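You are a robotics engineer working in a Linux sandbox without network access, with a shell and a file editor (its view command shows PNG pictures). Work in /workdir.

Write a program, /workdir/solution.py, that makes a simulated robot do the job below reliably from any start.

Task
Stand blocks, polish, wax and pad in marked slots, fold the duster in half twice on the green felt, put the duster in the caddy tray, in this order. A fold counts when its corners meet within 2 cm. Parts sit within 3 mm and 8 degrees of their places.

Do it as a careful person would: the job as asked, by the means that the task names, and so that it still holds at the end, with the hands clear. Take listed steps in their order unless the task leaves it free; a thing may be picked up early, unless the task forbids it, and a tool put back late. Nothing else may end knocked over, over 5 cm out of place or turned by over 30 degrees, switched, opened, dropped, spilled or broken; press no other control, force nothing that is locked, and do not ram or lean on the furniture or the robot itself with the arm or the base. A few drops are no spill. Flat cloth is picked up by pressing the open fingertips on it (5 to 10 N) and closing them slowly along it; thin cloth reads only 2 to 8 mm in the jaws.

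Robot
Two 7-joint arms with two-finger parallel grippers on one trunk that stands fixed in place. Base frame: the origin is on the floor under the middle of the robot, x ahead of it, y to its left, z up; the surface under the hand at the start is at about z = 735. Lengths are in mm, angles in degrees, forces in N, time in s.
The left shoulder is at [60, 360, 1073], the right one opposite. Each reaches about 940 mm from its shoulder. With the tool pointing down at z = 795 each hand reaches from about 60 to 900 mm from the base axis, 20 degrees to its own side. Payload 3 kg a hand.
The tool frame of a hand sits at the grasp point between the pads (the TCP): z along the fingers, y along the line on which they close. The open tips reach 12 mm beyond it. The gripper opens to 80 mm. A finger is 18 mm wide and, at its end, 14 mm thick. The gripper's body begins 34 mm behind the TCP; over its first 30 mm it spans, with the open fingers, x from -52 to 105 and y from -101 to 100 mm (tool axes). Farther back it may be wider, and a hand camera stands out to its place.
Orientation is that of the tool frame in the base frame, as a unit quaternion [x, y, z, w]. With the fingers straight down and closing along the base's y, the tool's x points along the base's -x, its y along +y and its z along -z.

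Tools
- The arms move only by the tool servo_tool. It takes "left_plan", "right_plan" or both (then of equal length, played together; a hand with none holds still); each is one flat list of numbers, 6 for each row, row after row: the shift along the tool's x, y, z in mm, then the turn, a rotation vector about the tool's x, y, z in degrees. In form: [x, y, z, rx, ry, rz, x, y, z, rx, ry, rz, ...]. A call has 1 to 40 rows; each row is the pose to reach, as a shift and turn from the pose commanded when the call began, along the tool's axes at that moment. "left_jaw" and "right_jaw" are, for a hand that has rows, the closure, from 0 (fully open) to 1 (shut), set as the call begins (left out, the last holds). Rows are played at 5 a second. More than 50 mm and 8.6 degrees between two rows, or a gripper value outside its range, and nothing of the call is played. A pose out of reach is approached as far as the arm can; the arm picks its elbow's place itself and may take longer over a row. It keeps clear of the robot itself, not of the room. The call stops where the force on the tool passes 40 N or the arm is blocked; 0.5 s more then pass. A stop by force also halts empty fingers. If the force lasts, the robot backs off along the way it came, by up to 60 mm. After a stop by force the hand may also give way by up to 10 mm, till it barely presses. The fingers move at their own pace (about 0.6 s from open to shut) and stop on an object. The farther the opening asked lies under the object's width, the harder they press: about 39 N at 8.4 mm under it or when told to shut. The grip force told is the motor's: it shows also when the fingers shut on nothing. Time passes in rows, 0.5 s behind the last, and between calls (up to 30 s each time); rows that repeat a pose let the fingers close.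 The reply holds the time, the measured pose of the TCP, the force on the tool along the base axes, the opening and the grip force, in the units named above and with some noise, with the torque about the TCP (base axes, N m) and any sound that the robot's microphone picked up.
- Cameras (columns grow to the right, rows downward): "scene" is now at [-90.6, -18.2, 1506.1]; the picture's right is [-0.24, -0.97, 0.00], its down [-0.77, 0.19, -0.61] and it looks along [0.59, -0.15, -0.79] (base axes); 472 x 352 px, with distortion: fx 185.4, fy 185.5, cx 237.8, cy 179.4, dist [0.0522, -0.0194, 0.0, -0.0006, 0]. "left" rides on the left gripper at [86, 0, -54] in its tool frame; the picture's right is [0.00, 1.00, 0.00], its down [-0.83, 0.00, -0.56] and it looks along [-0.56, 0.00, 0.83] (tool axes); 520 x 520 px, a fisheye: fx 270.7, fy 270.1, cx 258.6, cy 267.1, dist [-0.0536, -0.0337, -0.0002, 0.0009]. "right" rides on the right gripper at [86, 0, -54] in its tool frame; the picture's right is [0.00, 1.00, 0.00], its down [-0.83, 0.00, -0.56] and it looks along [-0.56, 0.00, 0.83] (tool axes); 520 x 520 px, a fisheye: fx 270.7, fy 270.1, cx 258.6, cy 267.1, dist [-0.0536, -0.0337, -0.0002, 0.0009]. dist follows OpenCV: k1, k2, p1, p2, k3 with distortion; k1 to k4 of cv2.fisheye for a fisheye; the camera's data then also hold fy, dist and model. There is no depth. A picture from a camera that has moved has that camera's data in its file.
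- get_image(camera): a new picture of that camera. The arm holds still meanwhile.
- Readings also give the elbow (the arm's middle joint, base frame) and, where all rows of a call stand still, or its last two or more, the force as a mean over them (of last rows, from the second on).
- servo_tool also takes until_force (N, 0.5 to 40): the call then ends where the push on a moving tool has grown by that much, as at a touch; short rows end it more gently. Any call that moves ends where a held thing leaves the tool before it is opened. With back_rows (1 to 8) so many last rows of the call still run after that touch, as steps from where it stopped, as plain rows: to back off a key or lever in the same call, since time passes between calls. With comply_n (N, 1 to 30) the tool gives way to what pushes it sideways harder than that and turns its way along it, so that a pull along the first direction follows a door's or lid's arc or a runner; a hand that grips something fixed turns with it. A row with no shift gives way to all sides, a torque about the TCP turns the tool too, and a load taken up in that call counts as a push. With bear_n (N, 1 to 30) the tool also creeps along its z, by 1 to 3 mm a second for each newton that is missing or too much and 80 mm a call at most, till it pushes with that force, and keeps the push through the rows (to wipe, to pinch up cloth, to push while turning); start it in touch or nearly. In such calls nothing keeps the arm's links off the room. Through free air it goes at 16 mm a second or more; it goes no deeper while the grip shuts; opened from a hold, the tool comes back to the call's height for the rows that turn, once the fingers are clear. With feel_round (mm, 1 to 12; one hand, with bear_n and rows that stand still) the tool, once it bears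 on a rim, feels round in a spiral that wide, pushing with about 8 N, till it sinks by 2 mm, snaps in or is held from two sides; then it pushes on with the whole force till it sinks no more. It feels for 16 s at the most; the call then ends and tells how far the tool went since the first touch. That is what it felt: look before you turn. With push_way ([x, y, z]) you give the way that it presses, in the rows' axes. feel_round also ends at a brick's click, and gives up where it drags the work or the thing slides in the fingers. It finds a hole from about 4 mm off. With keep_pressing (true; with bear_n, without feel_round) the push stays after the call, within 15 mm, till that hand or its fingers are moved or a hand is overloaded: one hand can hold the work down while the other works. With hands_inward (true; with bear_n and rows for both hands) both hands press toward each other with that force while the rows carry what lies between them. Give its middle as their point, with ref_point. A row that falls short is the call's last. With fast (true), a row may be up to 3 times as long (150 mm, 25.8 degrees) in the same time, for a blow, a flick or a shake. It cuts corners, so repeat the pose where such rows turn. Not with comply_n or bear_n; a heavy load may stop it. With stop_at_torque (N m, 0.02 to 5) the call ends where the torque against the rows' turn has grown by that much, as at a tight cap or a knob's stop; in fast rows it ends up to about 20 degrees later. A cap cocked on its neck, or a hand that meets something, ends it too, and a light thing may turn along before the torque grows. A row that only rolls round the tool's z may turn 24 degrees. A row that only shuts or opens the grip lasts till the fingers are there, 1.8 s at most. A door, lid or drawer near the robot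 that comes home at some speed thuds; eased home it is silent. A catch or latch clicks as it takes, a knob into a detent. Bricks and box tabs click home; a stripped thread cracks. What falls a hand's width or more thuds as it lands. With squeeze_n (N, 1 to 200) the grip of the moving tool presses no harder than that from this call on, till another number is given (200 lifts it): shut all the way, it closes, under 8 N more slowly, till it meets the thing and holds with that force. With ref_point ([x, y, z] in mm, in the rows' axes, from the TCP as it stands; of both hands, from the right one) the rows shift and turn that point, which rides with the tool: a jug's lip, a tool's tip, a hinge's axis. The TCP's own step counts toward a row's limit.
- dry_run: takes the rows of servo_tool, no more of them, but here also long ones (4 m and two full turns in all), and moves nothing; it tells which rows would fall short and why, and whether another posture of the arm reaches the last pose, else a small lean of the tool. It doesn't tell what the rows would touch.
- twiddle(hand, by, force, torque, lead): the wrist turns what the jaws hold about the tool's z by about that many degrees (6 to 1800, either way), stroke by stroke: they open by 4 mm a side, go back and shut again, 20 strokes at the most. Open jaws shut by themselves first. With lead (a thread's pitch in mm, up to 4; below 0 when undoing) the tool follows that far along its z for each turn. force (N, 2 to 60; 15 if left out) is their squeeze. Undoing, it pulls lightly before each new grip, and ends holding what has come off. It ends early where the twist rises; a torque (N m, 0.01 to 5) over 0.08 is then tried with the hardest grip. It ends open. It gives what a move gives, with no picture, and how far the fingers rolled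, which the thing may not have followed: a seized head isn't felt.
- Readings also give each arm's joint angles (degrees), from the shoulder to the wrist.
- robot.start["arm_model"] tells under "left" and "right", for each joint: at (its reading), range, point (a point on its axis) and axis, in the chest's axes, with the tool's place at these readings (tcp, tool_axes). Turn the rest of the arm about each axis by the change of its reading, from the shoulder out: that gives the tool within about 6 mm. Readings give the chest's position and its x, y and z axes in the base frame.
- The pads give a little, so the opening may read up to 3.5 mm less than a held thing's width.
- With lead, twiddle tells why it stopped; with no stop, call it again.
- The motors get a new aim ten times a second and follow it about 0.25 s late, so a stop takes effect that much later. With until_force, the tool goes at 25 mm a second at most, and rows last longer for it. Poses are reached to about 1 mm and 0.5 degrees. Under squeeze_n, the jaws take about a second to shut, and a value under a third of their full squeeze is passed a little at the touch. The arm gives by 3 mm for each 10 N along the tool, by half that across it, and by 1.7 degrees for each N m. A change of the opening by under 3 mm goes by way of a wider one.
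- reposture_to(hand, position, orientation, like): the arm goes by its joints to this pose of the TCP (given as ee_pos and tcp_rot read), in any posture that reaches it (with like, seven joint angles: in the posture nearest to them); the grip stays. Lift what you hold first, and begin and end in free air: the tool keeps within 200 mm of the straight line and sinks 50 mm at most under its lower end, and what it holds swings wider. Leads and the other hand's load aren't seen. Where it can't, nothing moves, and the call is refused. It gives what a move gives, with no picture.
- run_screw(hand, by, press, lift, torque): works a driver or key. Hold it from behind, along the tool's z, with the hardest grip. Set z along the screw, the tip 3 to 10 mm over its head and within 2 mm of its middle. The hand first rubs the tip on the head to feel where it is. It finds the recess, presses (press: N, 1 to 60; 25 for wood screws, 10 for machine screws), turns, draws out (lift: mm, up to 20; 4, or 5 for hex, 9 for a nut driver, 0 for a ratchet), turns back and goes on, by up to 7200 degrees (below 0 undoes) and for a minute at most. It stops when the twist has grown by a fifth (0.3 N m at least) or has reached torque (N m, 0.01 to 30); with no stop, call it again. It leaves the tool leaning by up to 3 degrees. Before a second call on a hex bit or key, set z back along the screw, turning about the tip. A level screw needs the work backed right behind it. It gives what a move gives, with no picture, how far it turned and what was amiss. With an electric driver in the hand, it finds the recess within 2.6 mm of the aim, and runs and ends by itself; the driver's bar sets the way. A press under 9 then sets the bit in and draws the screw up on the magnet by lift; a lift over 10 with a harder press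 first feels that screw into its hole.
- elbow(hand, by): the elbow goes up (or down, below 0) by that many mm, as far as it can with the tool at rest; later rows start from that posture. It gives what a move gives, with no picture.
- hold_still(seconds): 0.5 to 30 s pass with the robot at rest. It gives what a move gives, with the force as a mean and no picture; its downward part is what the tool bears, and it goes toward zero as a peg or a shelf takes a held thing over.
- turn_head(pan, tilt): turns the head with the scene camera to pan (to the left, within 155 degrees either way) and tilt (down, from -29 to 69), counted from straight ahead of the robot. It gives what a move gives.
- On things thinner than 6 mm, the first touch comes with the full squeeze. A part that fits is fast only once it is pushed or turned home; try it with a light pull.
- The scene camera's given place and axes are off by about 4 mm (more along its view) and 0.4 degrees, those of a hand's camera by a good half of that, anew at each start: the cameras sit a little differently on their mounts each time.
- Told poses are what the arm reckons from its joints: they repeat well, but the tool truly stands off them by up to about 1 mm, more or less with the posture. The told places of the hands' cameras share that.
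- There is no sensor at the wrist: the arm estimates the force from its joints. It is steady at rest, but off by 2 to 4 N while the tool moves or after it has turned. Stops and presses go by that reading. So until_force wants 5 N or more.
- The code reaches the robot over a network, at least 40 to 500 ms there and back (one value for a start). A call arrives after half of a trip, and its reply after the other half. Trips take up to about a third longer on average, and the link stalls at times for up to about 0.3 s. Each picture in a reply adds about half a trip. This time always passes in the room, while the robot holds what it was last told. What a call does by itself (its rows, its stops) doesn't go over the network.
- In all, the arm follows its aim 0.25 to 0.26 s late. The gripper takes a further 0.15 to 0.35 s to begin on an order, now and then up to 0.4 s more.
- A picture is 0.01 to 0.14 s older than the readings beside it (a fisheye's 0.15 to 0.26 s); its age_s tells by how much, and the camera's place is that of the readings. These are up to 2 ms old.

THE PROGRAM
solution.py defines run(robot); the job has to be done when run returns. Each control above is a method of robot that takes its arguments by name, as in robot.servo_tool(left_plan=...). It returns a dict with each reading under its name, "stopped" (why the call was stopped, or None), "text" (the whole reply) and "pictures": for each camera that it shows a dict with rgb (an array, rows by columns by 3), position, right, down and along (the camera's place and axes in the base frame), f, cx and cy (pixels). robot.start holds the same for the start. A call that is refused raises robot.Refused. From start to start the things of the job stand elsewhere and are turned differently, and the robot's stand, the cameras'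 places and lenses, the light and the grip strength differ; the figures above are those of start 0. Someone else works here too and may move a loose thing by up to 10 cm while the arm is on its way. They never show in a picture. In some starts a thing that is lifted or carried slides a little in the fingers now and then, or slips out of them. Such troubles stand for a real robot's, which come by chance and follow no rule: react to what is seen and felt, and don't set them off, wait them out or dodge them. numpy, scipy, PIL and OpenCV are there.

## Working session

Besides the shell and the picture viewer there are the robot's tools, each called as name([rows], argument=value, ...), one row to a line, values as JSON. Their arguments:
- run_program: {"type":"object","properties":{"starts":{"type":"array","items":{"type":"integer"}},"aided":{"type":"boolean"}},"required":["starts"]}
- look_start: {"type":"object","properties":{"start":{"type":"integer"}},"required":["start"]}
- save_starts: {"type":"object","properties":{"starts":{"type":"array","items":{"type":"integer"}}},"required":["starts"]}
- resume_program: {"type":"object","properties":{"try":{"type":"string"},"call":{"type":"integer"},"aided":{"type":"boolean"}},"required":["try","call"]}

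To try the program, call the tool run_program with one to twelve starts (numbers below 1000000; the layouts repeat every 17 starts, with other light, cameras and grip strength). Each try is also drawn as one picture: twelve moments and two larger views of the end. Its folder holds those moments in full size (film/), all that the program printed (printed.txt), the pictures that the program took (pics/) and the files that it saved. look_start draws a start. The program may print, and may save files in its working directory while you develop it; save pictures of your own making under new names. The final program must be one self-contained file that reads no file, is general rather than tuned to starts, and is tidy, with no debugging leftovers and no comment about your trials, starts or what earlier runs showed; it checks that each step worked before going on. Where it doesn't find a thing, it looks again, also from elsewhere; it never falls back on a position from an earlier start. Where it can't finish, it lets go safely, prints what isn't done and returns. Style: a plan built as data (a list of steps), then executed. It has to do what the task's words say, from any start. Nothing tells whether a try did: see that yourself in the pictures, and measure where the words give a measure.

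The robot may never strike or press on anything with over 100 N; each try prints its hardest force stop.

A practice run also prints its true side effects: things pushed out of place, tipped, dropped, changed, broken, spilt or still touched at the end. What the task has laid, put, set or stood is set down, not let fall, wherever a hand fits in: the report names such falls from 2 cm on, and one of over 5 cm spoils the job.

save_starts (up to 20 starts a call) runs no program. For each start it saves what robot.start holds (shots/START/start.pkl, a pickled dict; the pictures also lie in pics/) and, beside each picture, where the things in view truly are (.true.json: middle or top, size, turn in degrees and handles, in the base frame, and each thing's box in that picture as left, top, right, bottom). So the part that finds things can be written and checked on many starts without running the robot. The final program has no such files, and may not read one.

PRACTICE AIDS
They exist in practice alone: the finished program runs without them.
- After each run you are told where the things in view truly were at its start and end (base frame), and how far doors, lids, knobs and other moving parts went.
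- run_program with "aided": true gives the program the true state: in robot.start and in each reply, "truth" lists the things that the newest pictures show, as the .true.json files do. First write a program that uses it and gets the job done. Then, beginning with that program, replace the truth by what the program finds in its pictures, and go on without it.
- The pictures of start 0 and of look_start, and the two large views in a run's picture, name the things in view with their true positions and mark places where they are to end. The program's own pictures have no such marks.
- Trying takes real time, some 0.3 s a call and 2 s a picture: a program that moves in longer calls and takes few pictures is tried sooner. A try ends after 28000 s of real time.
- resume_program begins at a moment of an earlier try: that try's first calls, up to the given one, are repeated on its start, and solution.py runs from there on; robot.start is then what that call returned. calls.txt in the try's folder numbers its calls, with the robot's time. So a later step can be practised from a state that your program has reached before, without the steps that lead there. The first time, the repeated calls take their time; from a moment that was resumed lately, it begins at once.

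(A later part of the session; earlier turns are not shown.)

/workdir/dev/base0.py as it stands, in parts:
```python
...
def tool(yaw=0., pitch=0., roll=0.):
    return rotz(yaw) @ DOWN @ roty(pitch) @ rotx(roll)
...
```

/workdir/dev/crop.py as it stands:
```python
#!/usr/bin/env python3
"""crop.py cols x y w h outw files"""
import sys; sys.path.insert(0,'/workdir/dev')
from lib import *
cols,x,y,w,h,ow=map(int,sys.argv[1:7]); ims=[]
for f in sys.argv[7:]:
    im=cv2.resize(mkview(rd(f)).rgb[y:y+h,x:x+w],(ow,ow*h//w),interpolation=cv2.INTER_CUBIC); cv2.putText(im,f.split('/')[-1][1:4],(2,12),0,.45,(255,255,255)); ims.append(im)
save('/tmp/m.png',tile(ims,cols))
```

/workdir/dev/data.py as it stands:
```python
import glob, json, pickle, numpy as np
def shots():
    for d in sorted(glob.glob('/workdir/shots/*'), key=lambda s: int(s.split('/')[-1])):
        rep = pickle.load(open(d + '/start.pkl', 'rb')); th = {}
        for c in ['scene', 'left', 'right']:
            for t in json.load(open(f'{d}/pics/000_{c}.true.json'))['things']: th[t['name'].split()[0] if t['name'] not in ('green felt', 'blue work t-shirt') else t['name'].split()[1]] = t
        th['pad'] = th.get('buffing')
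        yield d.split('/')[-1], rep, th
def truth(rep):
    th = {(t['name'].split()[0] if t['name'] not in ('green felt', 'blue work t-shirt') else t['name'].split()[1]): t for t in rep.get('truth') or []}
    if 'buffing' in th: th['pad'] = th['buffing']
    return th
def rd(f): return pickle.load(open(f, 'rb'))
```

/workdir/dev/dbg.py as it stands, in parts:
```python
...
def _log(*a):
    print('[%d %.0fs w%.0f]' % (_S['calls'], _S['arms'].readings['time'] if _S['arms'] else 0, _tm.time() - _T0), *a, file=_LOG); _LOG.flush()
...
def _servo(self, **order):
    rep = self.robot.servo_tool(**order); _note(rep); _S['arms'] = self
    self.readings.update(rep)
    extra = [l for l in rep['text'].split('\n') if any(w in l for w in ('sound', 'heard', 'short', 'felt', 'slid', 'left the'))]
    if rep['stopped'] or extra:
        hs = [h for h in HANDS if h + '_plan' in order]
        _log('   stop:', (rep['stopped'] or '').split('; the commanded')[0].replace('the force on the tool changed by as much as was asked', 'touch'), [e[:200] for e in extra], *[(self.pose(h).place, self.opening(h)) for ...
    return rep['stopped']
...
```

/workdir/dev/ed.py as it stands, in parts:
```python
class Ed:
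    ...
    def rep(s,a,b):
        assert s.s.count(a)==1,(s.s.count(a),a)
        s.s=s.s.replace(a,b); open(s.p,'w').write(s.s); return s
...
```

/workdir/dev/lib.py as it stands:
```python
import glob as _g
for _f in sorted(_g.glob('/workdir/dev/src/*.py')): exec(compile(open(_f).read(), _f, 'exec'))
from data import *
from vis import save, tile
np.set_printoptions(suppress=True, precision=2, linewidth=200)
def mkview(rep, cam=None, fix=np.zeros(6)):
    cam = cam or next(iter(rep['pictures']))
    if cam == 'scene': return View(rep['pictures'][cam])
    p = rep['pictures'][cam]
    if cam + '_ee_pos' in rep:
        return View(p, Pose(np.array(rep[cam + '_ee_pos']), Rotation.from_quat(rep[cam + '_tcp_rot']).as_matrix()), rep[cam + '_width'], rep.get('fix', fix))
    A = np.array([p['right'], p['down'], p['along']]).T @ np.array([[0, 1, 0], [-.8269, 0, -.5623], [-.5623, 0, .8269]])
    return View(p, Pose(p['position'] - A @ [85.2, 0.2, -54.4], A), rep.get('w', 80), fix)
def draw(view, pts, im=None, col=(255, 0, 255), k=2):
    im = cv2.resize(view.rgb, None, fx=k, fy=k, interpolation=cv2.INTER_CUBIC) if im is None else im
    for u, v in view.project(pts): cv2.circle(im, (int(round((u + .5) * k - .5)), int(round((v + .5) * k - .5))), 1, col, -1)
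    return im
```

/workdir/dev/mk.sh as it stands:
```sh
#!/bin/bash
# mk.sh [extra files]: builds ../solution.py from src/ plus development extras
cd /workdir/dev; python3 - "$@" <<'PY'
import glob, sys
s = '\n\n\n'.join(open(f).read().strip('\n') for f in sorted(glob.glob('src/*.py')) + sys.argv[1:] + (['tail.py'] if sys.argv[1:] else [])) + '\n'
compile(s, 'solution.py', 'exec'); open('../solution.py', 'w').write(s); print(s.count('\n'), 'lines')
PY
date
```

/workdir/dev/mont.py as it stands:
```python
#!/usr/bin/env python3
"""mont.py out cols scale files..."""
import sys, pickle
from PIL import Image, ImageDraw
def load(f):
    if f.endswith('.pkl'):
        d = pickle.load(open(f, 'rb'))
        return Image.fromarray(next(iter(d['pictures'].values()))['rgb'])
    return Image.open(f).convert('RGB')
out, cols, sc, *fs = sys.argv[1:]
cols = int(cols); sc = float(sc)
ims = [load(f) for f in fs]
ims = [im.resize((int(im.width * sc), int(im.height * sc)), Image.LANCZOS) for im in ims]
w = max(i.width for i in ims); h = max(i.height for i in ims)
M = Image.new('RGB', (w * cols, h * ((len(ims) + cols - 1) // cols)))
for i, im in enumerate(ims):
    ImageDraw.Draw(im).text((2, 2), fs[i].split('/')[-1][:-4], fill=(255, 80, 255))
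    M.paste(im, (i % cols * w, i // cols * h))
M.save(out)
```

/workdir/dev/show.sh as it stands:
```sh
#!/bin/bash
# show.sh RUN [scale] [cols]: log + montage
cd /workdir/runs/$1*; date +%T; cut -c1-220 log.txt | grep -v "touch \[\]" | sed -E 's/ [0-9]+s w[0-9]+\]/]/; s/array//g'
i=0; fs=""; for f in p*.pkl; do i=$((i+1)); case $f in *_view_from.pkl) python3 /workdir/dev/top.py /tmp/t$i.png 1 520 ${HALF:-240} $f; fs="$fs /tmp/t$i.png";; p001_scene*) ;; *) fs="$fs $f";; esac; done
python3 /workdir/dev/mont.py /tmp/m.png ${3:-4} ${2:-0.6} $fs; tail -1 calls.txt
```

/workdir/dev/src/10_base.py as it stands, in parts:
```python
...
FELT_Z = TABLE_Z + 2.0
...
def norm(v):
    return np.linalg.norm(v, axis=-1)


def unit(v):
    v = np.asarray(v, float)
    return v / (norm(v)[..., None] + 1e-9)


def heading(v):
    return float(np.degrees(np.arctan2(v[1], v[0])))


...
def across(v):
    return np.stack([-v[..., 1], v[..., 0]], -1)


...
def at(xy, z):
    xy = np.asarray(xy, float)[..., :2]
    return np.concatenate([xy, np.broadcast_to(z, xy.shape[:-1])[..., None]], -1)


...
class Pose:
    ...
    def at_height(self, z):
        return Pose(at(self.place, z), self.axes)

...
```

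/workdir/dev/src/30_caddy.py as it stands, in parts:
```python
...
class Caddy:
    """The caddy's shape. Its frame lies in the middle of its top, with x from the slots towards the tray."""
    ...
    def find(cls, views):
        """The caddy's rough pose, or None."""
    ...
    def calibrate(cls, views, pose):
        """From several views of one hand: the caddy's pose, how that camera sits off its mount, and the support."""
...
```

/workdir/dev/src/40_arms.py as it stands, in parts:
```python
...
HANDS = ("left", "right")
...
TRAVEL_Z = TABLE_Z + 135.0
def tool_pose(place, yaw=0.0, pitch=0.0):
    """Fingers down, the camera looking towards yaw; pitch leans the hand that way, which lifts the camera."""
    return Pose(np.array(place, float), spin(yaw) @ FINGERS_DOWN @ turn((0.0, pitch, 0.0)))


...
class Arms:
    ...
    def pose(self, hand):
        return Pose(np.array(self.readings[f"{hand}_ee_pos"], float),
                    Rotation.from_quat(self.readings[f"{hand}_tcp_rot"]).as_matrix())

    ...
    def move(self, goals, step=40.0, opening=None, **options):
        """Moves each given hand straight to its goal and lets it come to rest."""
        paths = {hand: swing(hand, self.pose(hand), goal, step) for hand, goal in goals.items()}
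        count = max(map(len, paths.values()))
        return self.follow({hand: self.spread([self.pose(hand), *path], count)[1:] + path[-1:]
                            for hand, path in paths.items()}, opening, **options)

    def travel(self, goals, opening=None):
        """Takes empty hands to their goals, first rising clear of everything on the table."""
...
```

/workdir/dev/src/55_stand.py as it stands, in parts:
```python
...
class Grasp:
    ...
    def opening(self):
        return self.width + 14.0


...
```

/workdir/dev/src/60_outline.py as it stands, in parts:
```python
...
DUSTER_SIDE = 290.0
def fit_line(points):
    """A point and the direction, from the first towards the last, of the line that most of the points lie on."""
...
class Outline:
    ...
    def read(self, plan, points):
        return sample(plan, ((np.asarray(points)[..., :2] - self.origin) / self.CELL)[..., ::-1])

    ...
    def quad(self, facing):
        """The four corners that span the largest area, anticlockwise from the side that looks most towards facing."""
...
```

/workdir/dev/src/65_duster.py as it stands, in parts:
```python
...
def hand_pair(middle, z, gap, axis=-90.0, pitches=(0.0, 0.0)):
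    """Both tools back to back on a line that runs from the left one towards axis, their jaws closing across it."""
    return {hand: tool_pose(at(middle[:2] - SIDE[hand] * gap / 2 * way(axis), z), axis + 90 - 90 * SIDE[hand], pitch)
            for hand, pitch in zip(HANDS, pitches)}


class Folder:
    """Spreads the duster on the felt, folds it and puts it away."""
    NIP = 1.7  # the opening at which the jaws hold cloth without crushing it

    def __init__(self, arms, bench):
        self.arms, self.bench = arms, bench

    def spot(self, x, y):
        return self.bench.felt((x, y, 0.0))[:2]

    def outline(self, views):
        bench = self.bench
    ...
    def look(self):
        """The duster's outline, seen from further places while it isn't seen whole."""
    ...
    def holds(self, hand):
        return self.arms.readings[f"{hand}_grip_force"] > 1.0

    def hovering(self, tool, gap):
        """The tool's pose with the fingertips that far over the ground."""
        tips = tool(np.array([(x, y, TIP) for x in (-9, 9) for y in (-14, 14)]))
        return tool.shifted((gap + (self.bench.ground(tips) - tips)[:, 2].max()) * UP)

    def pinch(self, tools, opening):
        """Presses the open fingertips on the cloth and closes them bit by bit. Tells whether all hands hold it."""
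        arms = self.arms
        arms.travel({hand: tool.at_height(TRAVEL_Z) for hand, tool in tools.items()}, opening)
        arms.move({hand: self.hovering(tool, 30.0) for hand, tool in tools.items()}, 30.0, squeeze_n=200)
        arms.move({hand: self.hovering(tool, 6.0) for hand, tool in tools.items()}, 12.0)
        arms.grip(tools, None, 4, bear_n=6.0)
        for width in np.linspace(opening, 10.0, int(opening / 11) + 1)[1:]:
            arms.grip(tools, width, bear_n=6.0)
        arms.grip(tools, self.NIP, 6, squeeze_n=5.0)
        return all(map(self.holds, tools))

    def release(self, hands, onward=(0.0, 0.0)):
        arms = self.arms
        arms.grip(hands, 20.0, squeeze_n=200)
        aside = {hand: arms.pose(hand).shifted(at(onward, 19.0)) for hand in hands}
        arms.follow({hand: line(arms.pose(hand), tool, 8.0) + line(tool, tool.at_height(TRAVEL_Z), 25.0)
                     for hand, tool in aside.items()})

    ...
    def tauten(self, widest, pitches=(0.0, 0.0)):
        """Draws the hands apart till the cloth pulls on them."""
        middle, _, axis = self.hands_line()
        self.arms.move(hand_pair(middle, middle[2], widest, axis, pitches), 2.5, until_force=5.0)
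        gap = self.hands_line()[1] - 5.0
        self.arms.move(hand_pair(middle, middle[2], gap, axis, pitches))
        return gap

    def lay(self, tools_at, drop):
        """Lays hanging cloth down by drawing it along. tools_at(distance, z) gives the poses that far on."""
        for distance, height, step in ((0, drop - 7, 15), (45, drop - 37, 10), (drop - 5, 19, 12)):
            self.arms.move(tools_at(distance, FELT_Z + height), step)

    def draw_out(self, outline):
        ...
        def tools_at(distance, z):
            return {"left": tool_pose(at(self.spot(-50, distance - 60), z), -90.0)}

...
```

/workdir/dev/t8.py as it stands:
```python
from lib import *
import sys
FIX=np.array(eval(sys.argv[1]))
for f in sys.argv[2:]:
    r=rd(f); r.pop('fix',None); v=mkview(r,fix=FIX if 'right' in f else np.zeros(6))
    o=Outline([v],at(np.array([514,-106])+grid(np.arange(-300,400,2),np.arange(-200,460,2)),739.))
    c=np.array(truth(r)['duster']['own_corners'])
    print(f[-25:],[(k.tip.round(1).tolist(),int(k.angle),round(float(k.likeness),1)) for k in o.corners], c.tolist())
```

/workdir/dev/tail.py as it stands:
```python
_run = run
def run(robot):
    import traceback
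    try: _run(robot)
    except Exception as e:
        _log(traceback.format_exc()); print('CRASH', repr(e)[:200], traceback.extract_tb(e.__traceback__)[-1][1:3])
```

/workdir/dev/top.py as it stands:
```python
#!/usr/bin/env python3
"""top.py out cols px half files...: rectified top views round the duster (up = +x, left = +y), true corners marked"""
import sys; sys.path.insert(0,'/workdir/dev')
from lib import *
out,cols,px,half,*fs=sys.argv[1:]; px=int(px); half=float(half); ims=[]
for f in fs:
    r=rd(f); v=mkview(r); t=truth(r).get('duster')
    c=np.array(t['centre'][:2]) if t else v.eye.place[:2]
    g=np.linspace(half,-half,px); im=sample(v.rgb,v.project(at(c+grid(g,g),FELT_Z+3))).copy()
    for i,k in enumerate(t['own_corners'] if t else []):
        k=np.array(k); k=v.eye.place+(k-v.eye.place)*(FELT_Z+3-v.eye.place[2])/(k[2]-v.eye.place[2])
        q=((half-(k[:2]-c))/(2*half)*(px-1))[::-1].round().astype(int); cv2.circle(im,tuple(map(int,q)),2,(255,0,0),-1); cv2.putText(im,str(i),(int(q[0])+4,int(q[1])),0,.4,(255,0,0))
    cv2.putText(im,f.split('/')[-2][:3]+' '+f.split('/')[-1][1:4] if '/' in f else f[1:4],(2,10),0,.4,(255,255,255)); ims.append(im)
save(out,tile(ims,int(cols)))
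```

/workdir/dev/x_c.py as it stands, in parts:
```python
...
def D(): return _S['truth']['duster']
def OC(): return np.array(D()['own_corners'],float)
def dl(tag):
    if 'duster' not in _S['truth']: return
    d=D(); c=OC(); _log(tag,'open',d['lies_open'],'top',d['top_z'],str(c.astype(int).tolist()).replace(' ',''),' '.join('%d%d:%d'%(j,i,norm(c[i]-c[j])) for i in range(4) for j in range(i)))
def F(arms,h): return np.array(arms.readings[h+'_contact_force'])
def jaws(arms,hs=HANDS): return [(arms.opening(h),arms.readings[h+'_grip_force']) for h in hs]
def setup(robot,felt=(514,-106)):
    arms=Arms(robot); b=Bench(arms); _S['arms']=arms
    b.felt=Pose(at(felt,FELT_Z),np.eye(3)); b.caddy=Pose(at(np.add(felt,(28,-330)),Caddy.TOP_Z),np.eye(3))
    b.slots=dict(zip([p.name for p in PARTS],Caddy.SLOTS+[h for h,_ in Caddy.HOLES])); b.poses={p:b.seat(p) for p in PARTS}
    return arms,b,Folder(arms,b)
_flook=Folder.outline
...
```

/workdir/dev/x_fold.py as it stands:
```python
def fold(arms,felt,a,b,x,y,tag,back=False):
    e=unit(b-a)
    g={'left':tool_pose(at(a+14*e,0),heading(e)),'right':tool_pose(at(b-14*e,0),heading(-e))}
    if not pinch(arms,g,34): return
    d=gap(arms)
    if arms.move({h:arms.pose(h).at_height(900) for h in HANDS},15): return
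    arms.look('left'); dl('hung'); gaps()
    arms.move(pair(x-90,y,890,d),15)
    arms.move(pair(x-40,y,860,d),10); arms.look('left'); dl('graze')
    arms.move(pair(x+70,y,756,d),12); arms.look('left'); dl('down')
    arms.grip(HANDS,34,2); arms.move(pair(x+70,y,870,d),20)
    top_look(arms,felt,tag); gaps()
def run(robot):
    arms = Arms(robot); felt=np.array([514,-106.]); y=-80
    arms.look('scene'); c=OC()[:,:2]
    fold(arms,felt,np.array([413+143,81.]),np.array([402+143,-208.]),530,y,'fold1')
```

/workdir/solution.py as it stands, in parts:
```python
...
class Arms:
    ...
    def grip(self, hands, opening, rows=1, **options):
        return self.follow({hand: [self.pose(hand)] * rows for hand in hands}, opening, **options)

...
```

```bash
cd /workdir/dev; python3 - <<'E'
from lib import *
import glob
for s in ('010_start1','010_start16'):
    fs=sorted(glob.glob(f'../runs/{s}/p*.pkl'))[:3]; vs=[mkview(rd(f)) for f in fs]
    print(Caddy.calibrate(vs,Caddy.find(vs))[1].round(3).tolist())
E
python3 t8.py "[3.6,.6,-1.9,-.1,0,.3]" ../runs/038*/p0{21,40,59,64}*.pkl ../runs/033*/p023* ../runs/022*/p*top_look*
```

```text
[3.552, 0.589, -1.928, -0.099, 0.0, 0.281]
[0.214, -0.537, 3.932, -0.137, -0.116, 0.238]
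/p021_right_view_from.pkl [([487.8, -111.8], 90, 0.9), ([547.2, -46.5], 122, 0.3), ([488.2, 225.6], 75, 0.3), ([440.5, 217.1], 126, 0.1)] [[512.0, 25.0, 738.0], [486.0, -108.0, 739.0], [476.0, 87.0, 737.0], [494.0, 246.0, 745.0]]
1/p040_left_view_from.pkl [([624.2, -251.2], 65, 0.6), ([662.6, -143.0], 110, 0.7), ([694.9, 91.2], 101, 0.9), ([659.2, 112.0], 95, 0.9), ([476.2, -38.2], 85, 1.0)] [[506.0, -93.0, 738.0], [619.0, -284.0, 740.0], [479.0, -39.0, 738.0], [662.0, 110.0, 736.0]]
/p059_right_view_from.pkl [([417.9, -242.2], 91, 1.0), ([653.2, -225.3], 93, 1.0), ([645.7, -26.8], 154, 0.0), ([620.8, 59.7], 90, 1.0), ([385.0, 47.4], 87, 1.0)] [[419.0, -242.0, 738.0], [592.0, -212.0, 740.0], [622.0, 75.0, 739.0], [388.0, 47.0, 738.0]]
/p064_right_view_from.pkl [([418.6, -242.3], 92, 1.0), ([650.7, -226.5], 93, 1.0), ([650.2, 73.8], 65, 0.5), ([385.7, 47.4], 89, 1.0)] [[419.0, -242.0, 738.0], [592.0, -212.0, 740.0], [623.0, 77.0, 742.0], [388.0, 47.0, 738.0]]
1/p023_right_top_look.pkl [([465.8, -233.0], 93, 1.0), ([610.9, -225.6], 90, 1.0), ([610.9, 76.4], 82, 1.0), ([480.6, 74.6], 145, 0.0), ([457.7, 59.7], 121, 0.1)] [[467.0, -228.0, 743.0], [465.0, -215.0, 745.0], [478.0, 76.0, 738.0], [460.0, 58.0, 751.0]]
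1/p018_right_top_look.pkl [([399.7, -199.0], 93, 1.0), ([664.2, -217.0], 80, 1.0), ([670.5, 93.7], 77, 1.0), ([415.4, 86.7], 87, 0.9)] [[664.0, -194.0, 738.0], [402.0, -196.0, 742.0], [417.0, 87.0, 737.0], [644.0, 73.0, 749.0]]
```

```bash
cd /workdir/dev; cat >> src/60_outline.py <<'E'

    def on_rim(self, point):
        """The point, moved square to the outline till it lies on it."""
        nearest = norm(self.rim - point).argmin()
        middle, along = fit_line(np.take(self.rim, nearest + np.arange(-14, 15), 0, mode="wrap"))
        return middle + along * ((point - middle) @ along)
E
sed -i 's/^    return arms,b,Folder(arms,b)/    arms.mount_error["right"]=np.array([3.552, 0.589, -1.928, -0.099, 0.0, 0.281])\n&/' x_c.py
cat > x_e.py <<'E'
def fold1(f,extra=10,opening=40):
    arms=f.arms; o=f.look(); q=o.quad(180)
    a,b=(o.on_rim(n.tip+unit(m.tip-n.tip)*(DUSTER_SIDE-extra)/2) for n,m in ((q[0],q[3]),(q[1],q[2])))
    gap=norm(b-a)-24; mid=(a+b)/2; ax=heading(b-a); _log(a,b)
    if not f.pinch(hand_pair(mid,0,gap,ax),opening): return False
    arms.move(hand_pair(f.spot(-75,25),FELT_Z+185,gap),15)
    gap=f.tauten(gap+25); arms.look('left'); dl('hung')
    f.lay(lambda d,z: hand_pair(f.spot(d-75,25),z,gap),150); f.release(HANDS,(35,0)); return True
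def fold2(f,opening=40,P=(-2,-28)):
    arms=f.arms; o=f.look(); q=o.quad(180)
    a=o.on_rim((q[0].tip+q[1].tip)/2); b=o.on_rim((q[2].tip+q[3].tip)/2); u=unit(b-a); a=a+1*u; b=b-11*u
    gap=norm(b-a); mid=(a+b)/2; ax=heading(u); _log(a,b)
    arms.travel({'right':tool_pose((600,-330,950),150),'left':tool_pose(at(a+30*u,800),0,0)},70); arms.look('left')
    if not f.pinch(hand_pair(mid,0,gap,ax,P),opening): return False
    arms.look('left')
    arms.move(hand_pair(mid,FELT_Z+175,gap,ax,P),15)
    arms.look('left'); dl('hung'); gap=f.tauten(gap+14,P); arms.look('left'); dl('taut')
    s=across(u)
    f.lay(lambda d,z: hand_pair(mid+s*(d-75),z,gap,ax,P),148); f.release(HANDS,35*s); return True
def run(robot):
    arms,b,f=setup(robot)
    fold1(f) and fold2(f); f.look()
E
./mk.sh dbg.py x_c.py x_e.py
```

```text
1803 lines
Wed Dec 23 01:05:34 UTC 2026
```

resume_program(try="038_start1", call=273, aided=true)

```text
start 1: the program ran to its end; ended at 695 s after 49 calls; force stops 0; side effects: none; picture: runs/039_start1/film.png
truly, at the start (base frame, mm): purple sanding block middle [453.0, 259.0, 765.0], turned 79.0 degrees; red sanding block middle [464.0, 142.0, 765.0], turned 8.0 degrees; orange sanding block middle [413.0, -77.0, 767.0], turned -95.0 degrees; green sanding block middle [396.0, 45.0, 767.0], turned -146.0 degrees; blue sanding block middle [422.0, -21.0, 767.0], turned 113.0 degrees; polish bottle middle [375.0, 228.0, 782.0], turned 15.0 degrees; wax tin middle [539.0, 147.0, 762.0], turned 169.0 degrees; buffing pad middle [395.0, 139.0, 773.0], turned -69.0 degrees; duster middle [753.0, 128.0, 753.0], its own corners [[717.0, 229.0, 738.0], [801.0, 218.0, 747.0], [753.0, 29.0, 736.0], [654.0, 111.0, 736.0]], 25%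 lying open; green felt top [514.0, -106.0, 737.0], turned 90.0 degrees; caddy tray top [626.0, -436.0, 741.0], turned -90.0 degrees; finishing caddy middle [542.0, -436.0, 752.0], turned -90.0 degrees
truly, at the end (base frame, mm): purple sanding block middle [392.0, -342.0, 773.0], turned 90.0 degrees; red sanding block middle [392.0, -389.0, 773.0], turned -90.0 degrees; orange sanding block middle [392.0, -436.0, 773.0], turned -90.0 degrees; green sanding block middle [392.0, -483.0, 773.0], turned -90.0 degrees; blue sanding block middle [392.0, -530.0, 773.0], turned 90.0 degrees; polish bottle middle [471.0, -358.0, 790.0], turned 12.0 degrees; wax tin middle [471.0, -436.0, 770.0], turned 169.0 degrees; buffing pad middle [472.0, -514.0, 781.0], turned -77.0 degrees; duster middle [480.0, -105.0, 748.0], its own corners [[460.0, -181.0, 758.0], [455.0, -186.0, 754.0], [446.0, -177.0, 755.0], [403.0, -152.0, 739.0]], 26% lying open; green felt top [514.0, -106.0, 737.0], turned 90.0 degrees; caddy tray top [626.0, -436.0, 741.0], turned -90.0 degrees; finishing caddy middle [542.0, -436.0, 752.0], turned -90.0 degrees
truly, parts that move: door lever turns from 0 (shut) to 40 (open) degrees: -0 at the start, -0 to -0 on the way, -0 at the end
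```

```bash
cd /workdir; HALF=190 dev/show.sh 039 0.7 3
```

```text
01:16:29
[3] look 0.86 open 0.82 top 753.0 [[419,-242,738],[592,-212,740],[623,77,742],[388,47,738]] 01:175 02:378 12:290 03:290 13:329 23:236
[3]    (418,-242)a92/1.0 (650,-226)a93/1.0 (649,73)a66/0.5 (385,47)a89/1.0
[3] [525.2  60. ] [ 558.1 -232. ]
[11] pinch True ([(2.0, 4.7), (2.0, 31.9)], [([527.,  47., 750.]), ([ 556., -220.,  751.])])
[13]    stop: stopped in row 7 (left hand): the held thing left the tool ['stopped in row 7 (left hand): the held thing left the tool; the commanded pose is now the measured one'] (([438.6,  63.7, 920.6]),
[14] tauten 284.01 ([(0.8, 0.1), (2.0, 31.8)], [([ 0.1,  0.6, -0.3]), ([-0.9, -0.6,  0.5])])
[15] hung open 0.23 top 917.0 [[430,-259,795],[461,-266,776],[459,12,740],[429,0,739]] 01:37 02:278 12:280 03:264 13:270 23:32
[18] lay None [(0.8, 0.1), (2.0, 31.6)]
[24] look 0.35 open 0.34 top 765.0 [[489,-280,740],[465,-269,739],[459,11,738],[428,-2,738]] 01:26 02:292 12:280 03:284 13:269 23:33
[24]    (464,-268)a122/0.2 (489,-279)a131/0.1 (606,-228)a87/1.0 (483,-11)a116/0.5 (455,9)a149/0.0 (396,3)a87/1.0
[24] [ 434.  -131.3] [ 524.6 -127.3]
[35]    stop: stopped in row 5 (left hand): the held thing left the tool ['stopped in row 5 (left hand): the held thing left the tool; the commanded pose is now the measured one'] (([ 434.6, -131.9,  751.4
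[35] pinch True ([(2.4, 2.8), (9.8, 1.4)], [([ 435., -132.,  751.]), ([ 522., -128.,  754.])])
[38] hung open 0.12 top 914.0 [[464,-168,781],[449,-162,778],[456,-144,750],[410,-117,778]] 01:16 02:40 12:34 03:74 13:59 23:60
[40] tauten 97.20 ([(2.4, 3.1), (3.2, 6.7)], [([1.5, 1.1, 0.3]), ([-2.6, -0.6,  0.1])])
[41] taut open 0.1 top 912.0 [[470,-159,776],[460,-152,772],[457,-152,752],[426,-128,767]] 01:12 02:28 12:20 03:54 13:41 23:41
[44] lay None [(2.2, 2.6), (3.2, 7.0)]
[49] look 0.26 open 0.26 top 769.0 [[460,-181,758],[455,-186,754],[446,-177,755],[403,-152,739]] 01:8 02:14 12:12 03:66 13:63 23:52
[49]    (402,-149)a144/0.0 (453,-189)a129/0.2 (588,-147)a92/1.0 (527,-40)a143/0.0 (410,-43)a109/0.7
322 694.2 s get_image
```

View /tmp/m.png

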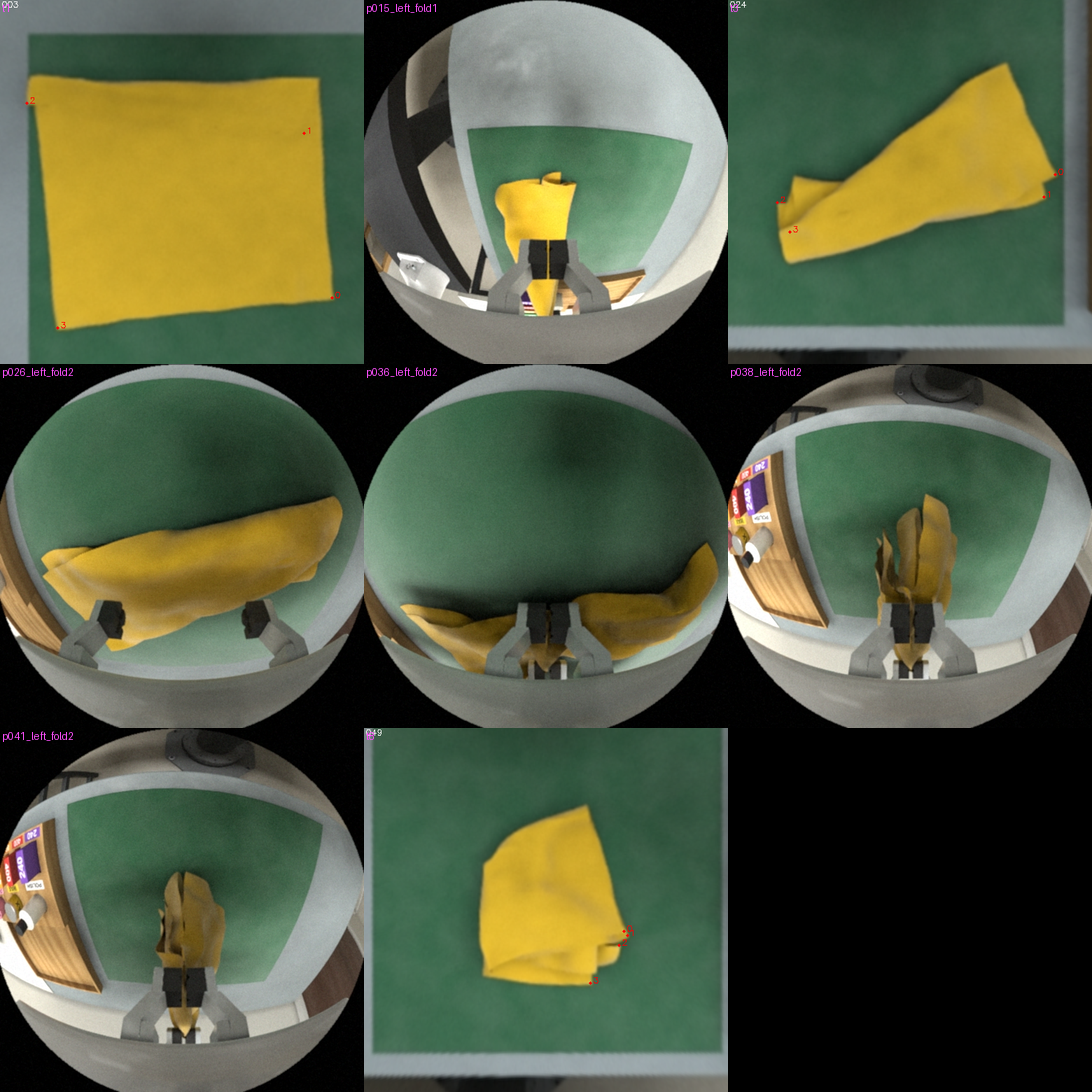

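```bash
cd /workdir/dev; python3 - <<'E'
s=open('x_e.py').read()
s=s.replace("""    arms.move(hand_pair(f.spot(-75,25),FELT_Z+185,gap),15)
    gap=f.tauten(gap+25); arms.look('left'); dl('hung')""","""    gap+=1.5
    if arms.move(hand_pair(f.spot(-75,25),FELT_Z+185,gap),15): return
    arms.look('left'); dl('hung'); _log(jaws(arms),[F(arms,h) for h in HANDS])""")
s=s.replace("""    arms.move(hand_pair(mid,FELT_Z+175,gap,ax,P),15)
    arms.look('left'); dl('hung'); gap=f.tauten(gap+14,P); arms.look('left'); dl('taut')""","""    gap+=2
    if arms.move(hand_pair(mid,FELT_Z+175,gap,ax,P),15): return
    arms.look('left'); dl('hung'); _log(jaws(arms),[F(arms,h) for h in HANDS])""").replace("P=(-2,-28)","P=(0,-15)")
open('x_e.py','w').write(s)
E
./mk.sh dbg.py x_c.py x_e.py
```

```text
1805 lines
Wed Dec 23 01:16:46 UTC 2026
```

resume_program(try="038_start1", call=273, aided=true)

```text
start 1: the program ran to its end; ended at 616 s after 17 calls; force stops 0; side effects: none; picture: runs/040_start1/film.png
truly, at the start (base frame, mm): purple sanding block middle [453.0, 259.0, 765.0], turned 79.0 degrees; red sanding block middle [464.0, 142.0, 765.0], turned 8.0 degrees; orange sanding block middle [413.0, -77.0, 767.0], turned -95.0 degrees; green sanding block middle [396.0, 45.0, 767.0], turned -146.0 degrees; blue sanding block middle [422.0, -21.0, 767.0], turned 113.0 degrees; polish bottle middle [375.0, 228.0, 782.0], turned 15.0 degrees; wax tin middle [539.0, 147.0, 762.0], turned 169.0 degrees; buffing pad middle [395.0, 139.0, 773.0], turned -69.0 degrees; duster middle [753.0, 128.0, 753.0], its own corners [[717.0, 229.0, 738.0], [801.0, 218.0, 747.0], [753.0, 29.0, 736.0], [654.0, 111.0, 736.0]], 25% lying open; green felt top [514.0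, -106.0, 737.0], turned 90.0 degrees; caddy tray top [626.0, -436.0, 741.0], turned -90.0 degrees; finishing caddy middle [542.0, -436.0, 752.0], turned -90.0 degrees
truly, at the end (base frame, mm): purple sanding block middle [392.0, -342.0, 773.0], turned 90.0 degrees; red sanding block middle [392.0, -389.0, 773.0], turned -90.0 degrees; orange sanding block middle [392.0, -436.0, 773.0], turned -90.0 degrees; green sanding block middle [392.0, -483.0, 773.0], turned -90.0 degrees; blue sanding block middle [392.0, -530.0, 773.0], turned 90.0 degrees; polish bottle middle [471.0, -358.0, 790.0], turned 12.0 degrees; wax tin middle [471.0, -436.0, 770.0], turned 169.0 degrees; buffing pad middle [472.0, -514.0, 781.0], turned -77.0 degrees; duster middle [533.0, -75.0, 741.0], its own corners [[427.0, -241.0, 738.0], [593.0, -196.0, 740.0], [577.0, 92.0, 742.0], [400.0, 52.0, 738.0]], 75% lying open; green felt top [514.0, -106.0, 737.0], turned 90.0 degrees; caddy tray top [626.0, -436.0, 741.0], turned -90.0 degrees; finishing caddy middle [542.0, -436.0, 752.0], turned -90.0 degrees
```

```bash
cd /workdir; HALF=190 dev/show.sh 040 0.7 3
```

```text
01:18:14
[3] look 0.86 open 0.82 top 753.0 [[419,-242,738],[592,-212,740],[623,77,742],[388,47,738]] 01:175 02:378 12:290 03:290 13:329 23:236
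[3]    (418,-242)a92/1.0 (650,-226)a93/1.0 (650,73)a66/0.5 (385,47)a88/1.0
[3] [525.3  60. ] [ 558.2 -231.9]
[11] pinch True ([(2.8, 3.0), (2.0, 1.5)], [([526.,  48., 751.]), ([ 557., -219.,  750.])])
[12]    stop: stopped in row 4 (left hand): the held thing left the tool ['stopped in row 4 (left hand): the held thing left the tool; the commanded pose is now the measured one'] (([511.1,  48.2, 777.3]), 
[17] look 0.78 open 0.75 top 768.0 [[427,-241,738],[593,-196,740],[577,92,742],[400,52,738]] 01:172 02:365 12:288 03:294 13:314 23:181
[17]    (425,-241)a92/1.0 (653,-201)a95/1.0 (603,94)a67/0.5 (502,63)a190/0.0 (398,52)a90/1.0
290 615.2 s get_image
```

View /tmp/m.png

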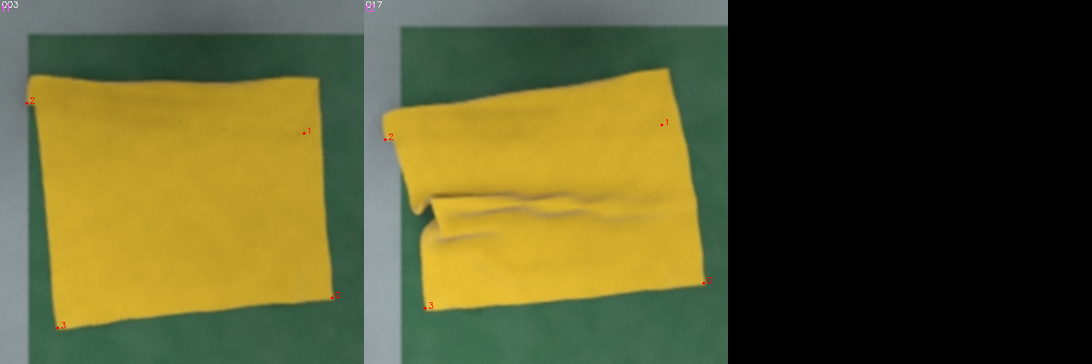

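```bash
cd /workdir; grep -h "stop:" runs/040*/log.txt runs/039*/log.txt | cut -c190-400; cd dev; python3 - <<'E'
s=open('dbg.py').read()
s=s.replace("""('sound', 'heard', 'short', 'felt', 'slid', 'left the'))]""","""('sound', 'heard', 'short', 'felt', 'slid')) and not l.startswith('stopped')]""")
s=s.replace("""'touch'), [e[:200] for e in extra], *[(self.pose(h).place, self.opening(h)) for h in hs])""","""'touch').replace('the held thing left the tool','LEFT').replace('stopped in ',''), [e[:200] for e in extra], *['%s %.1f/%.0fN' % (self.pose(h).place.round(), self.opening(h), self.readings[h+'_grip_force']) for h in hs])""")
open('dbg.py','w').write(s)
E
```

```text
(array([511.1,  48.2, 777.3]), 1.8) (array([ 537.7, -217.5,  778.8]), 1.6)
 (array([438.6,  63.7, 920.6]), 0.8) (array([ 440.9, -225.3,  919.8]), 2.0)
 (array([ 434.6, -131.9,  751.4]), 2.4) (array([ 521.6, -127.9,  753.6]), 9.8)
```

```bash
cd /workdir/dev; python3 - <<'E'
from ed import Ed
e=Ed('src/65_duster.py')
e.rep('''    NIP = 1.7  # the opening at which the jaws hold cloth without crushing it
''','')
e.rep('''        return self.arms.readings[f"{hand}_grip_force"] > 1.0
''','''        return 0.7 < self.arms.opening(hand) < 16.0

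    def carry(self, tools, step):
        """Moves hands that hold the cloth. Tells whether they all still do."""
        for _ in range(4):
            stopped = self.arms.move(tools, step)
            if not stopped or not all(map(self.holds, tools)):
                break
        return not stopped and all(map(self.holds, tools))
''')
e.rep('''np.linspace(opening, 10.0, int(opening / 11) + 1)[1:]:
            arms.grip(tools, width, bear_n=6.0)
        arms.grip(tools, self.NIP, 6, squeeze_n=5.0)
''','''np.linspace(opening, 7.0, int(opening / 11) + 1)[1:]:
            arms.grip(tools, width, bear_n=6.0)
        arms.grip(tools, 0.0, 5)
''')
e.rep('''        for distance, height, step in ((0, drop - 7, 15), (45, drop - 37, 10), (drop - 5, 19, 12)):
            self.arms.move(tools_at(distance, FELT_Z + height), step)
''','''        return all(self.carry(tools_at(distance, FELT_Z + height), step)
                   for distance, height, step in ((0, drop - 7, 15), (45, drop - 37, 10), (drop - 5, 19, 12)))
''')
s=open('x_e.py').read().replace("if arms.move(hand_pair","if not f.carry(hand_pair"); open('x_e.py','w').write(s)
E
cat ed.py; ./mk.sh dbg.py x_c.py x_e.py; grep -c NIP ../solution.py
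```

```text
class Ed:
    def __init__(s,p): s.p='/workdir/dev/'+p; s.s=open(s.p).read()
    def rep(s,a,b):
        assert s.s.count(a)==1,(s.s.count(a),a)
        s.s=s.s.replace(a,b); open(s.p,'w').write(s.s); return s
    def cut(s,a,b,new):
        i=s.s.index(a); j=s.s.index(b,i) if b else len(s.s)
        s.s=s.s[:i]+new+s.s[j:]; open(s.p,'w').write(s.s); return s
1812 lines
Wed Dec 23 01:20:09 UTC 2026
0
```

resume_program(try="038_start1", call=273, aided=true)

```text
start 1: the program ran to its end; ended at 695 s after 42 calls; force stops 0; side effects: none; picture: runs/041_start1/film.png
truly, at the start (base frame, mm): purple sanding block middle [453.0, 259.0, 765.0], turned 79.0 degrees; red sanding block middle [464.0, 142.0, 765.0], turned 8.0 degrees; orange sanding block middle [413.0, -77.0, 767.0], turned -95.0 degrees; green sanding block middle [396.0, 45.0, 767.0], turned -146.0 degrees; blue sanding block middle [422.0, -21.0, 767.0], turned 113.0 degrees; polish bottle middle [375.0, 228.0, 782.0], turned 15.0 degrees; wax tin middle [539.0, 147.0, 762.0], turned 169.0 degrees; buffing pad middle [395.0, 139.0, 773.0], turned -69.0 degrees; duster middle [753.0, 128.0, 753.0], its own corners [[717.0, 229.0, 738.0], [801.0, 218.0, 747.0], [753.0, 29.0, 736.0], [654.0, 111.0, 736.0]], 25% lying open; green felt top [514.0, -106.0, 737.0], turned 90.0 degrees; caddy tray top [626.0, -436.0, 741.0], turned -90.0 degrees; finishing caddy middle [542.0, -436.0, 752.0], turned -90.0 degrees
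truly, at the end (base frame, mm): purple sanding block middle [392.0, -342.0, 773.0], turned 90.0 degrees; red sanding block middle [392.0, -389.0, 773.0], turned -90.0 degrees; orange sanding block middle [392.0, -436.0, 773.0], turned -90.0 degrees; green sanding block middle [392.0, -483.0, 773.0], turned -90.0 degrees; blue sanding block middle [392.0, -530.0, 773.0], turned 90.0 degrees; polish bottle middle [471.0, -358.0, 790.0], turned 12.0 degrees; wax tin middle [471.0, -436.0, 770.0], turned 169.0 degrees; buffing pad middle [472.0, -514.0, 781.0], turned -77.0 degrees; duster middle [523.0, -82.0, 741.0], its own corners [[470.0, -229.0, 744.0], [473.0, -224.0, 738.0], [492.0, 59.0, 738.0], [463.0, 57.0, 748.0]], 45% lying open; green felt top [514.0, -106.0, 737.0], turned 90.0 degrees; caddy tray top [626.0, -436.0, 741.0], turned -90.0 degrees; finishing caddy middle [542.0, -436.0, 752.0], turned -90.0 degrees
```

```bash
cd /workdir; HALF=190 dev/show.sh 041 0.7 3
```

```text
01:23:32
[3] look 0.86 open 0.82 top 753.0 [[419,-242,738],[592,-212,740],[623,77,742],[388,47,738]] 01:175 02:378 12:290 03:290 13:329 23:236
[3]    (418,-242)a92/1.0 (650,-226)a93/1.0 (650,73)a66/0.5 (385,47)a88/1.0
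[3] [525.3  60. ] [ 558.2 -231.9]
[11] pinch True ([(1.6, 25.4), (1.6, 30.8)], [([527.,  48., 750.]), ([ 558., -219.,  751.])])
[13] hung open 0.1 top 917.0 [[440,-227,789],[450,-223,763],[448,67,762],[424,65,793]] 01:28 02:295 12:290 03:292 13:290 23:39
[13] [(1.6, 26.1), (1.6, 31.2)] [([ 2. , -0.7, -0.9]), ([-1.1,  1.4, -0.1])]
[16] lay True [(1.6, 25.1), (1.6, 30.8)]
[21] look 0.47 open 0.45 top 759.0 [[471,-232,743],[474,-226,738],[491,64,738],[467,63,751]] 01:8 02:296 12:290 03:295 13:289 23:27
[21]    (460,-233)a92/0.9 (597,-227)a86/1.0 (569,68)a109/0.6 (463,70)a80/1.0
[21] [457.7 -81.2] [581.5 -79.5]
[25]    stop:  ['right hand out of reach, approached as far as the arm can: row 6 (row 6: the arm would meet the other arm; short by 43.0 mm and 5.0 degrees)'] [458. -81. 870.] 40.0/0N [ 585. -120.  882.] 40.0/0
[27] unwind (right) -> None [-3.0, -22.7, 3.0, 149.5, 1.3, 53.1, -1.2]
[28]    stop:  ['right hand out of reach, approached as far as the arm can: row 23 (row 23: the arm would meet the other arm; short by 14.0 mm and 8.0 degrees)'] [458. -81. 870.] 40.0/0N [ 572. -103.  883.] 40.
[30] unwind (right) -> None [-2.5, -22.5, 2.6, 149.4, 1.0, 53.1, -0.6]
[31]    stop:  ['right hand out of reach, approached as far as the arm can: row 22 (row 22: the arm would meet the other arm; short by 7.0 mm and 3.0 degrees)'] [458. -80. 786.] 40.0/0N [ 568. -107.  807.] 40.0
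[32]    stop:  ['right hand out of reach, approached as far as the arm can: row 1 (row 1: the arm would meet the other arm; short by 12.0 mm and 4.0 degrees)'] [458. -81. 781.] 40.0/0N [ 568. -107.  807.] 40.0/
[37] pinch False ([(0.0, 17.0), (0.0, 29.0)], [([459., -81., 751.]), ([ 560., -105.,  773.])])
[38]    stop:  ['left hand out of reach, approached as far as the arm can: row 1 (row 1: the arm would meet the other arm; short by 38.0 mm and 0.0 degrees)'] [459. -81. 751.] 0.0/17N
[42] look 0.47 open 0.45 top 758.0 [[470,-229,744],[473,-224,738],[492,59,738],[463,57,748]] 01:8 02:288 12:283 03:286 13:281 23:30
[42]    (459,-231)a91/1.0 (595,-227)a86/1.0 (573,69)a107/0.7 (458,65)a80/0.9
315 694.3 s get_image
```

View /tmp/m.png

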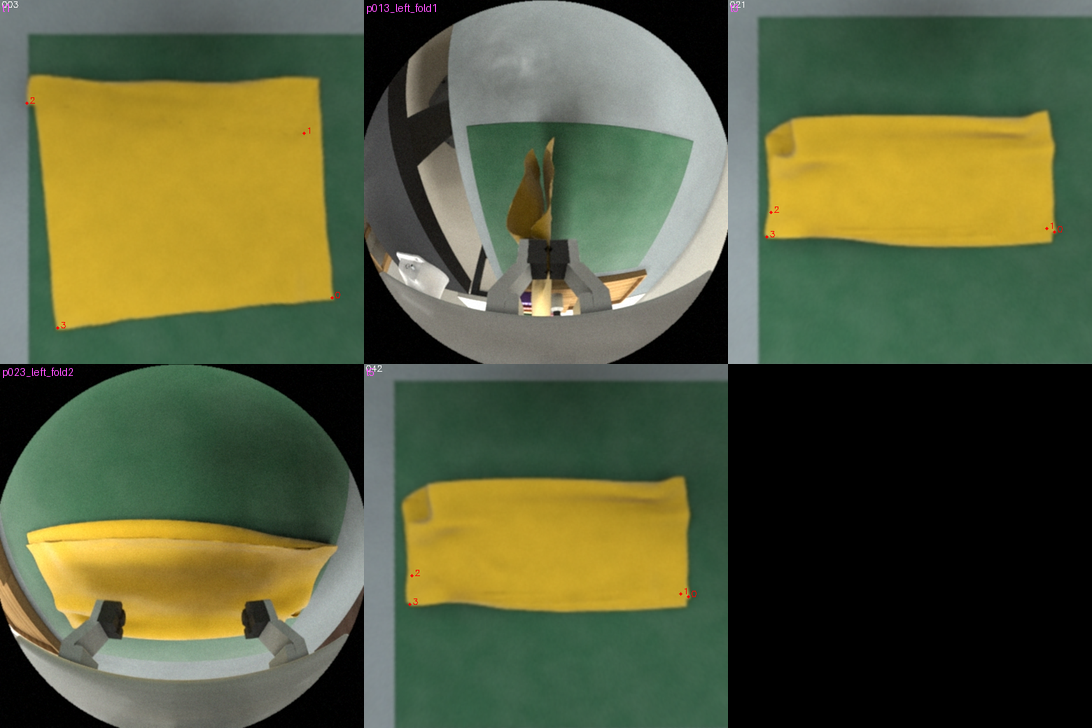

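```bash
cd /workdir/dev; cp x_e.py x_fold.py; cat > x_e.py <<'E'
def run(robot):
    arms,b,f=setup(robot); a,b=np.array([530.3,60.5]),np.array([563.2,-231.5])
    gap=norm(b-a)-24; mid=(a+b)/2; ax=heading(b-a); tools=hand_pair(mid,0,gap,ax); u=across(unit(b-a))
    def see(t): arms.look('left'); _log(t,((OC()[:,:2]-mid)@u).round(),OC()[:,2],D()['top_z'],jaws(arms),[(arms.pose(h).place[2],F(arms,h)[2]) for h in HANDS])
    opening,bear=40,10
    arms.travel({hand: tool.at_height(TRAVEL_Z) for hand, tool in tools.items()}, opening)
    arms.move({hand: f.hovering(tool, 30.0) for hand, tool in tools.items()}, 30.0, squeeze_n=200)
    arms.move({hand: f.hovering(tool, 6.0) for hand, tool in tools.items()}, 12.0)
    arms.grip(tools, None, 4, bear_n=bear); see('down')
    for w in (32,24,16,8,0):
        arms.grip(tools, w, bear_n=bear); see(w)
    for z in (756,775,930):
        f.carry(hand_pair(mid,z,gap+1.5,ax),15); see(z)
E
./mk.sh dbg.py x_c.py x_e.py
```

```text
1801 lines
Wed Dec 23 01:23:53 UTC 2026
```

resume_program(try="038_start1", call=273, aided=true)

```text
start 1: the program ran to its end; ended at 617 s after 21 calls; force stops 0; side effects: duster is still touched; picture: runs/042_start1/film.png
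truly, at the start (base frame, mm): purple sanding block middle [453.0, 259.0, 765.0], turned 79.0 degrees; red sanding block middle [464.0, 142.0, 765.0], turned 8.0 degrees; orange sanding block middle [413.0, -77.0, 767.0], turned -95.0 degrees; green sanding block middle [396.0, 45.0, 767.0], turned -146.0 degrees; blue sanding block middle [422.0, -21.0, 767.0], turned 113.0 degrees; polish bottle middle [375.0, 228.0, 782.0], turned 15.0 degrees; wax tin middle [539.0, 147.0, 762.0], turned 169.0 degrees; buffing pad middle [395.0, 139.0, 773.0], turned -69.0 degrees; duster middle [753.0, 128.0, 753.0], its own corners [[717.0, 229.0, 738.0], [801.0, 218.0, 747.0], [753.0, 29.0, 736.0], [654.0, 111.0, 736.0]], 25% lying open; green felt top [514.0, -106.0, 737.0], turned 90.0 degrees; caddy tray top [626.0, -436.0, 741.0], turned -90.0 degrees; finishing caddy middle [542.0, -436.0, 752.0], turned -90.0 degrees
truly, at the end (base frame, mm): purple sanding block middle [392.0, -342.0, 773.0], turned 90.0 degrees; red sanding block middle [392.0, -389.0, 773.0], turned -90.0 degrees; orange sanding block middle [392.0, -436.0, 773.0], turned -90.0 degrees; green sanding block middle [392.0, -483.0, 773.0], turned -90.0 degrees; blue sanding block middle [392.0, -530.0, 773.0], turned 90.0 degrees; polish bottle middle [471.0, -358.0, 790.0], turned 12.0 degrees; wax tin middle [471.0, -436.0, 770.0], turned 169.0 degrees; buffing pad middle [472.0, -514.0, 781.0], turned -77.0 degrees; duster middle [539.0, -17.0, 806.0], its own corners [[432.0, -129.0, 738.0], [580.0, -111.0, 746.0], [510.0, 89.0, 818.0], [521.0, 67.0, 789.0]], 38% lying open; green felt top [514.0, -106.0, 737.0], turned 90.0 degrees; caddy tray top [626.0, -436.0, 741.0], turned -90.0 degrees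; finishing caddy middle [542.0, -436.0, 752.0], turned -90.0 degrees
```

```bash
cd /workdir; sed -E 's/ [0-9]+s w[0-9]+\]/]/; s/np.float64//g' runs/042*/log.txt; python3 dev/crop.py 3 170 270 180 160 360 runs/042*/p*.pkl
```

```text
[5] down [-144.   31.   94. -143.] [738. 738. 742. 738.] 753.0 [(40.2, 0.2), (39.8, 0.1)] [((750.3), (8.8)), ((750.7), (8.6))]
[7] 32 [-138.   28.   90. -139.] [738. 738. 741. 738.] 753.0 [(30.6, 1.4), (33.8, 1.5)] [((750.5), (8.5)), ((750.7), (7.6))]
[9] 24 [-133.   25.   86. -135.] [738. 738. 741. 738.] 753.0 [(22.6, 1.7), (23.8, 0.2)] [((750.5), (9.9)), ((750.6), (8.7))]
[11] 16 [-130.   20.   82. -131.] [738. 738. 741. 738.] 753.0 [(15.0, 2.0), (14.6, 3.1)] [((750.5), (10.7)), ((750.6), (10.7))]
[13] 8 [-127.   15.   77. -128.] [738. 738. 741. 738.] 753.0 [(8.4, 2.6), (11.8, 0.1)] [((750.3), (9.9)), ((750.6), (11.6))]
[15] 0 [-128.   12.   74. -126.] [738. 738. 740. 738.] 753.0 [(2.0, 19.9), (0.0, 11.5)] [((750.4), (11.0)), ((750.7), (8.9))]
[17] 756 [-129.    8.   70. -128.] [738. 738. 738. 738.] 756.0 [(2.0, 20.4), (0.0, 12.1)] [((750.7), (-0.8)), ((751.7), (-0.3))]
[19] 775 [-129.   13.   68. -129.] [738. 742. 740. 738.] 775.0 [(2.0, 20.1), (0.0, 11.9)] [((774.5), (-3.3)), ((774.7), (0.9))]
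[21] 930 [-119.   30.  -12.   -3.] [738. 746. 818. 788.] 931.0 [(2.0, 20.6), (0.0, 11.9)] [((930.2), (0.1)), ((929.9), (-0.2))]
```

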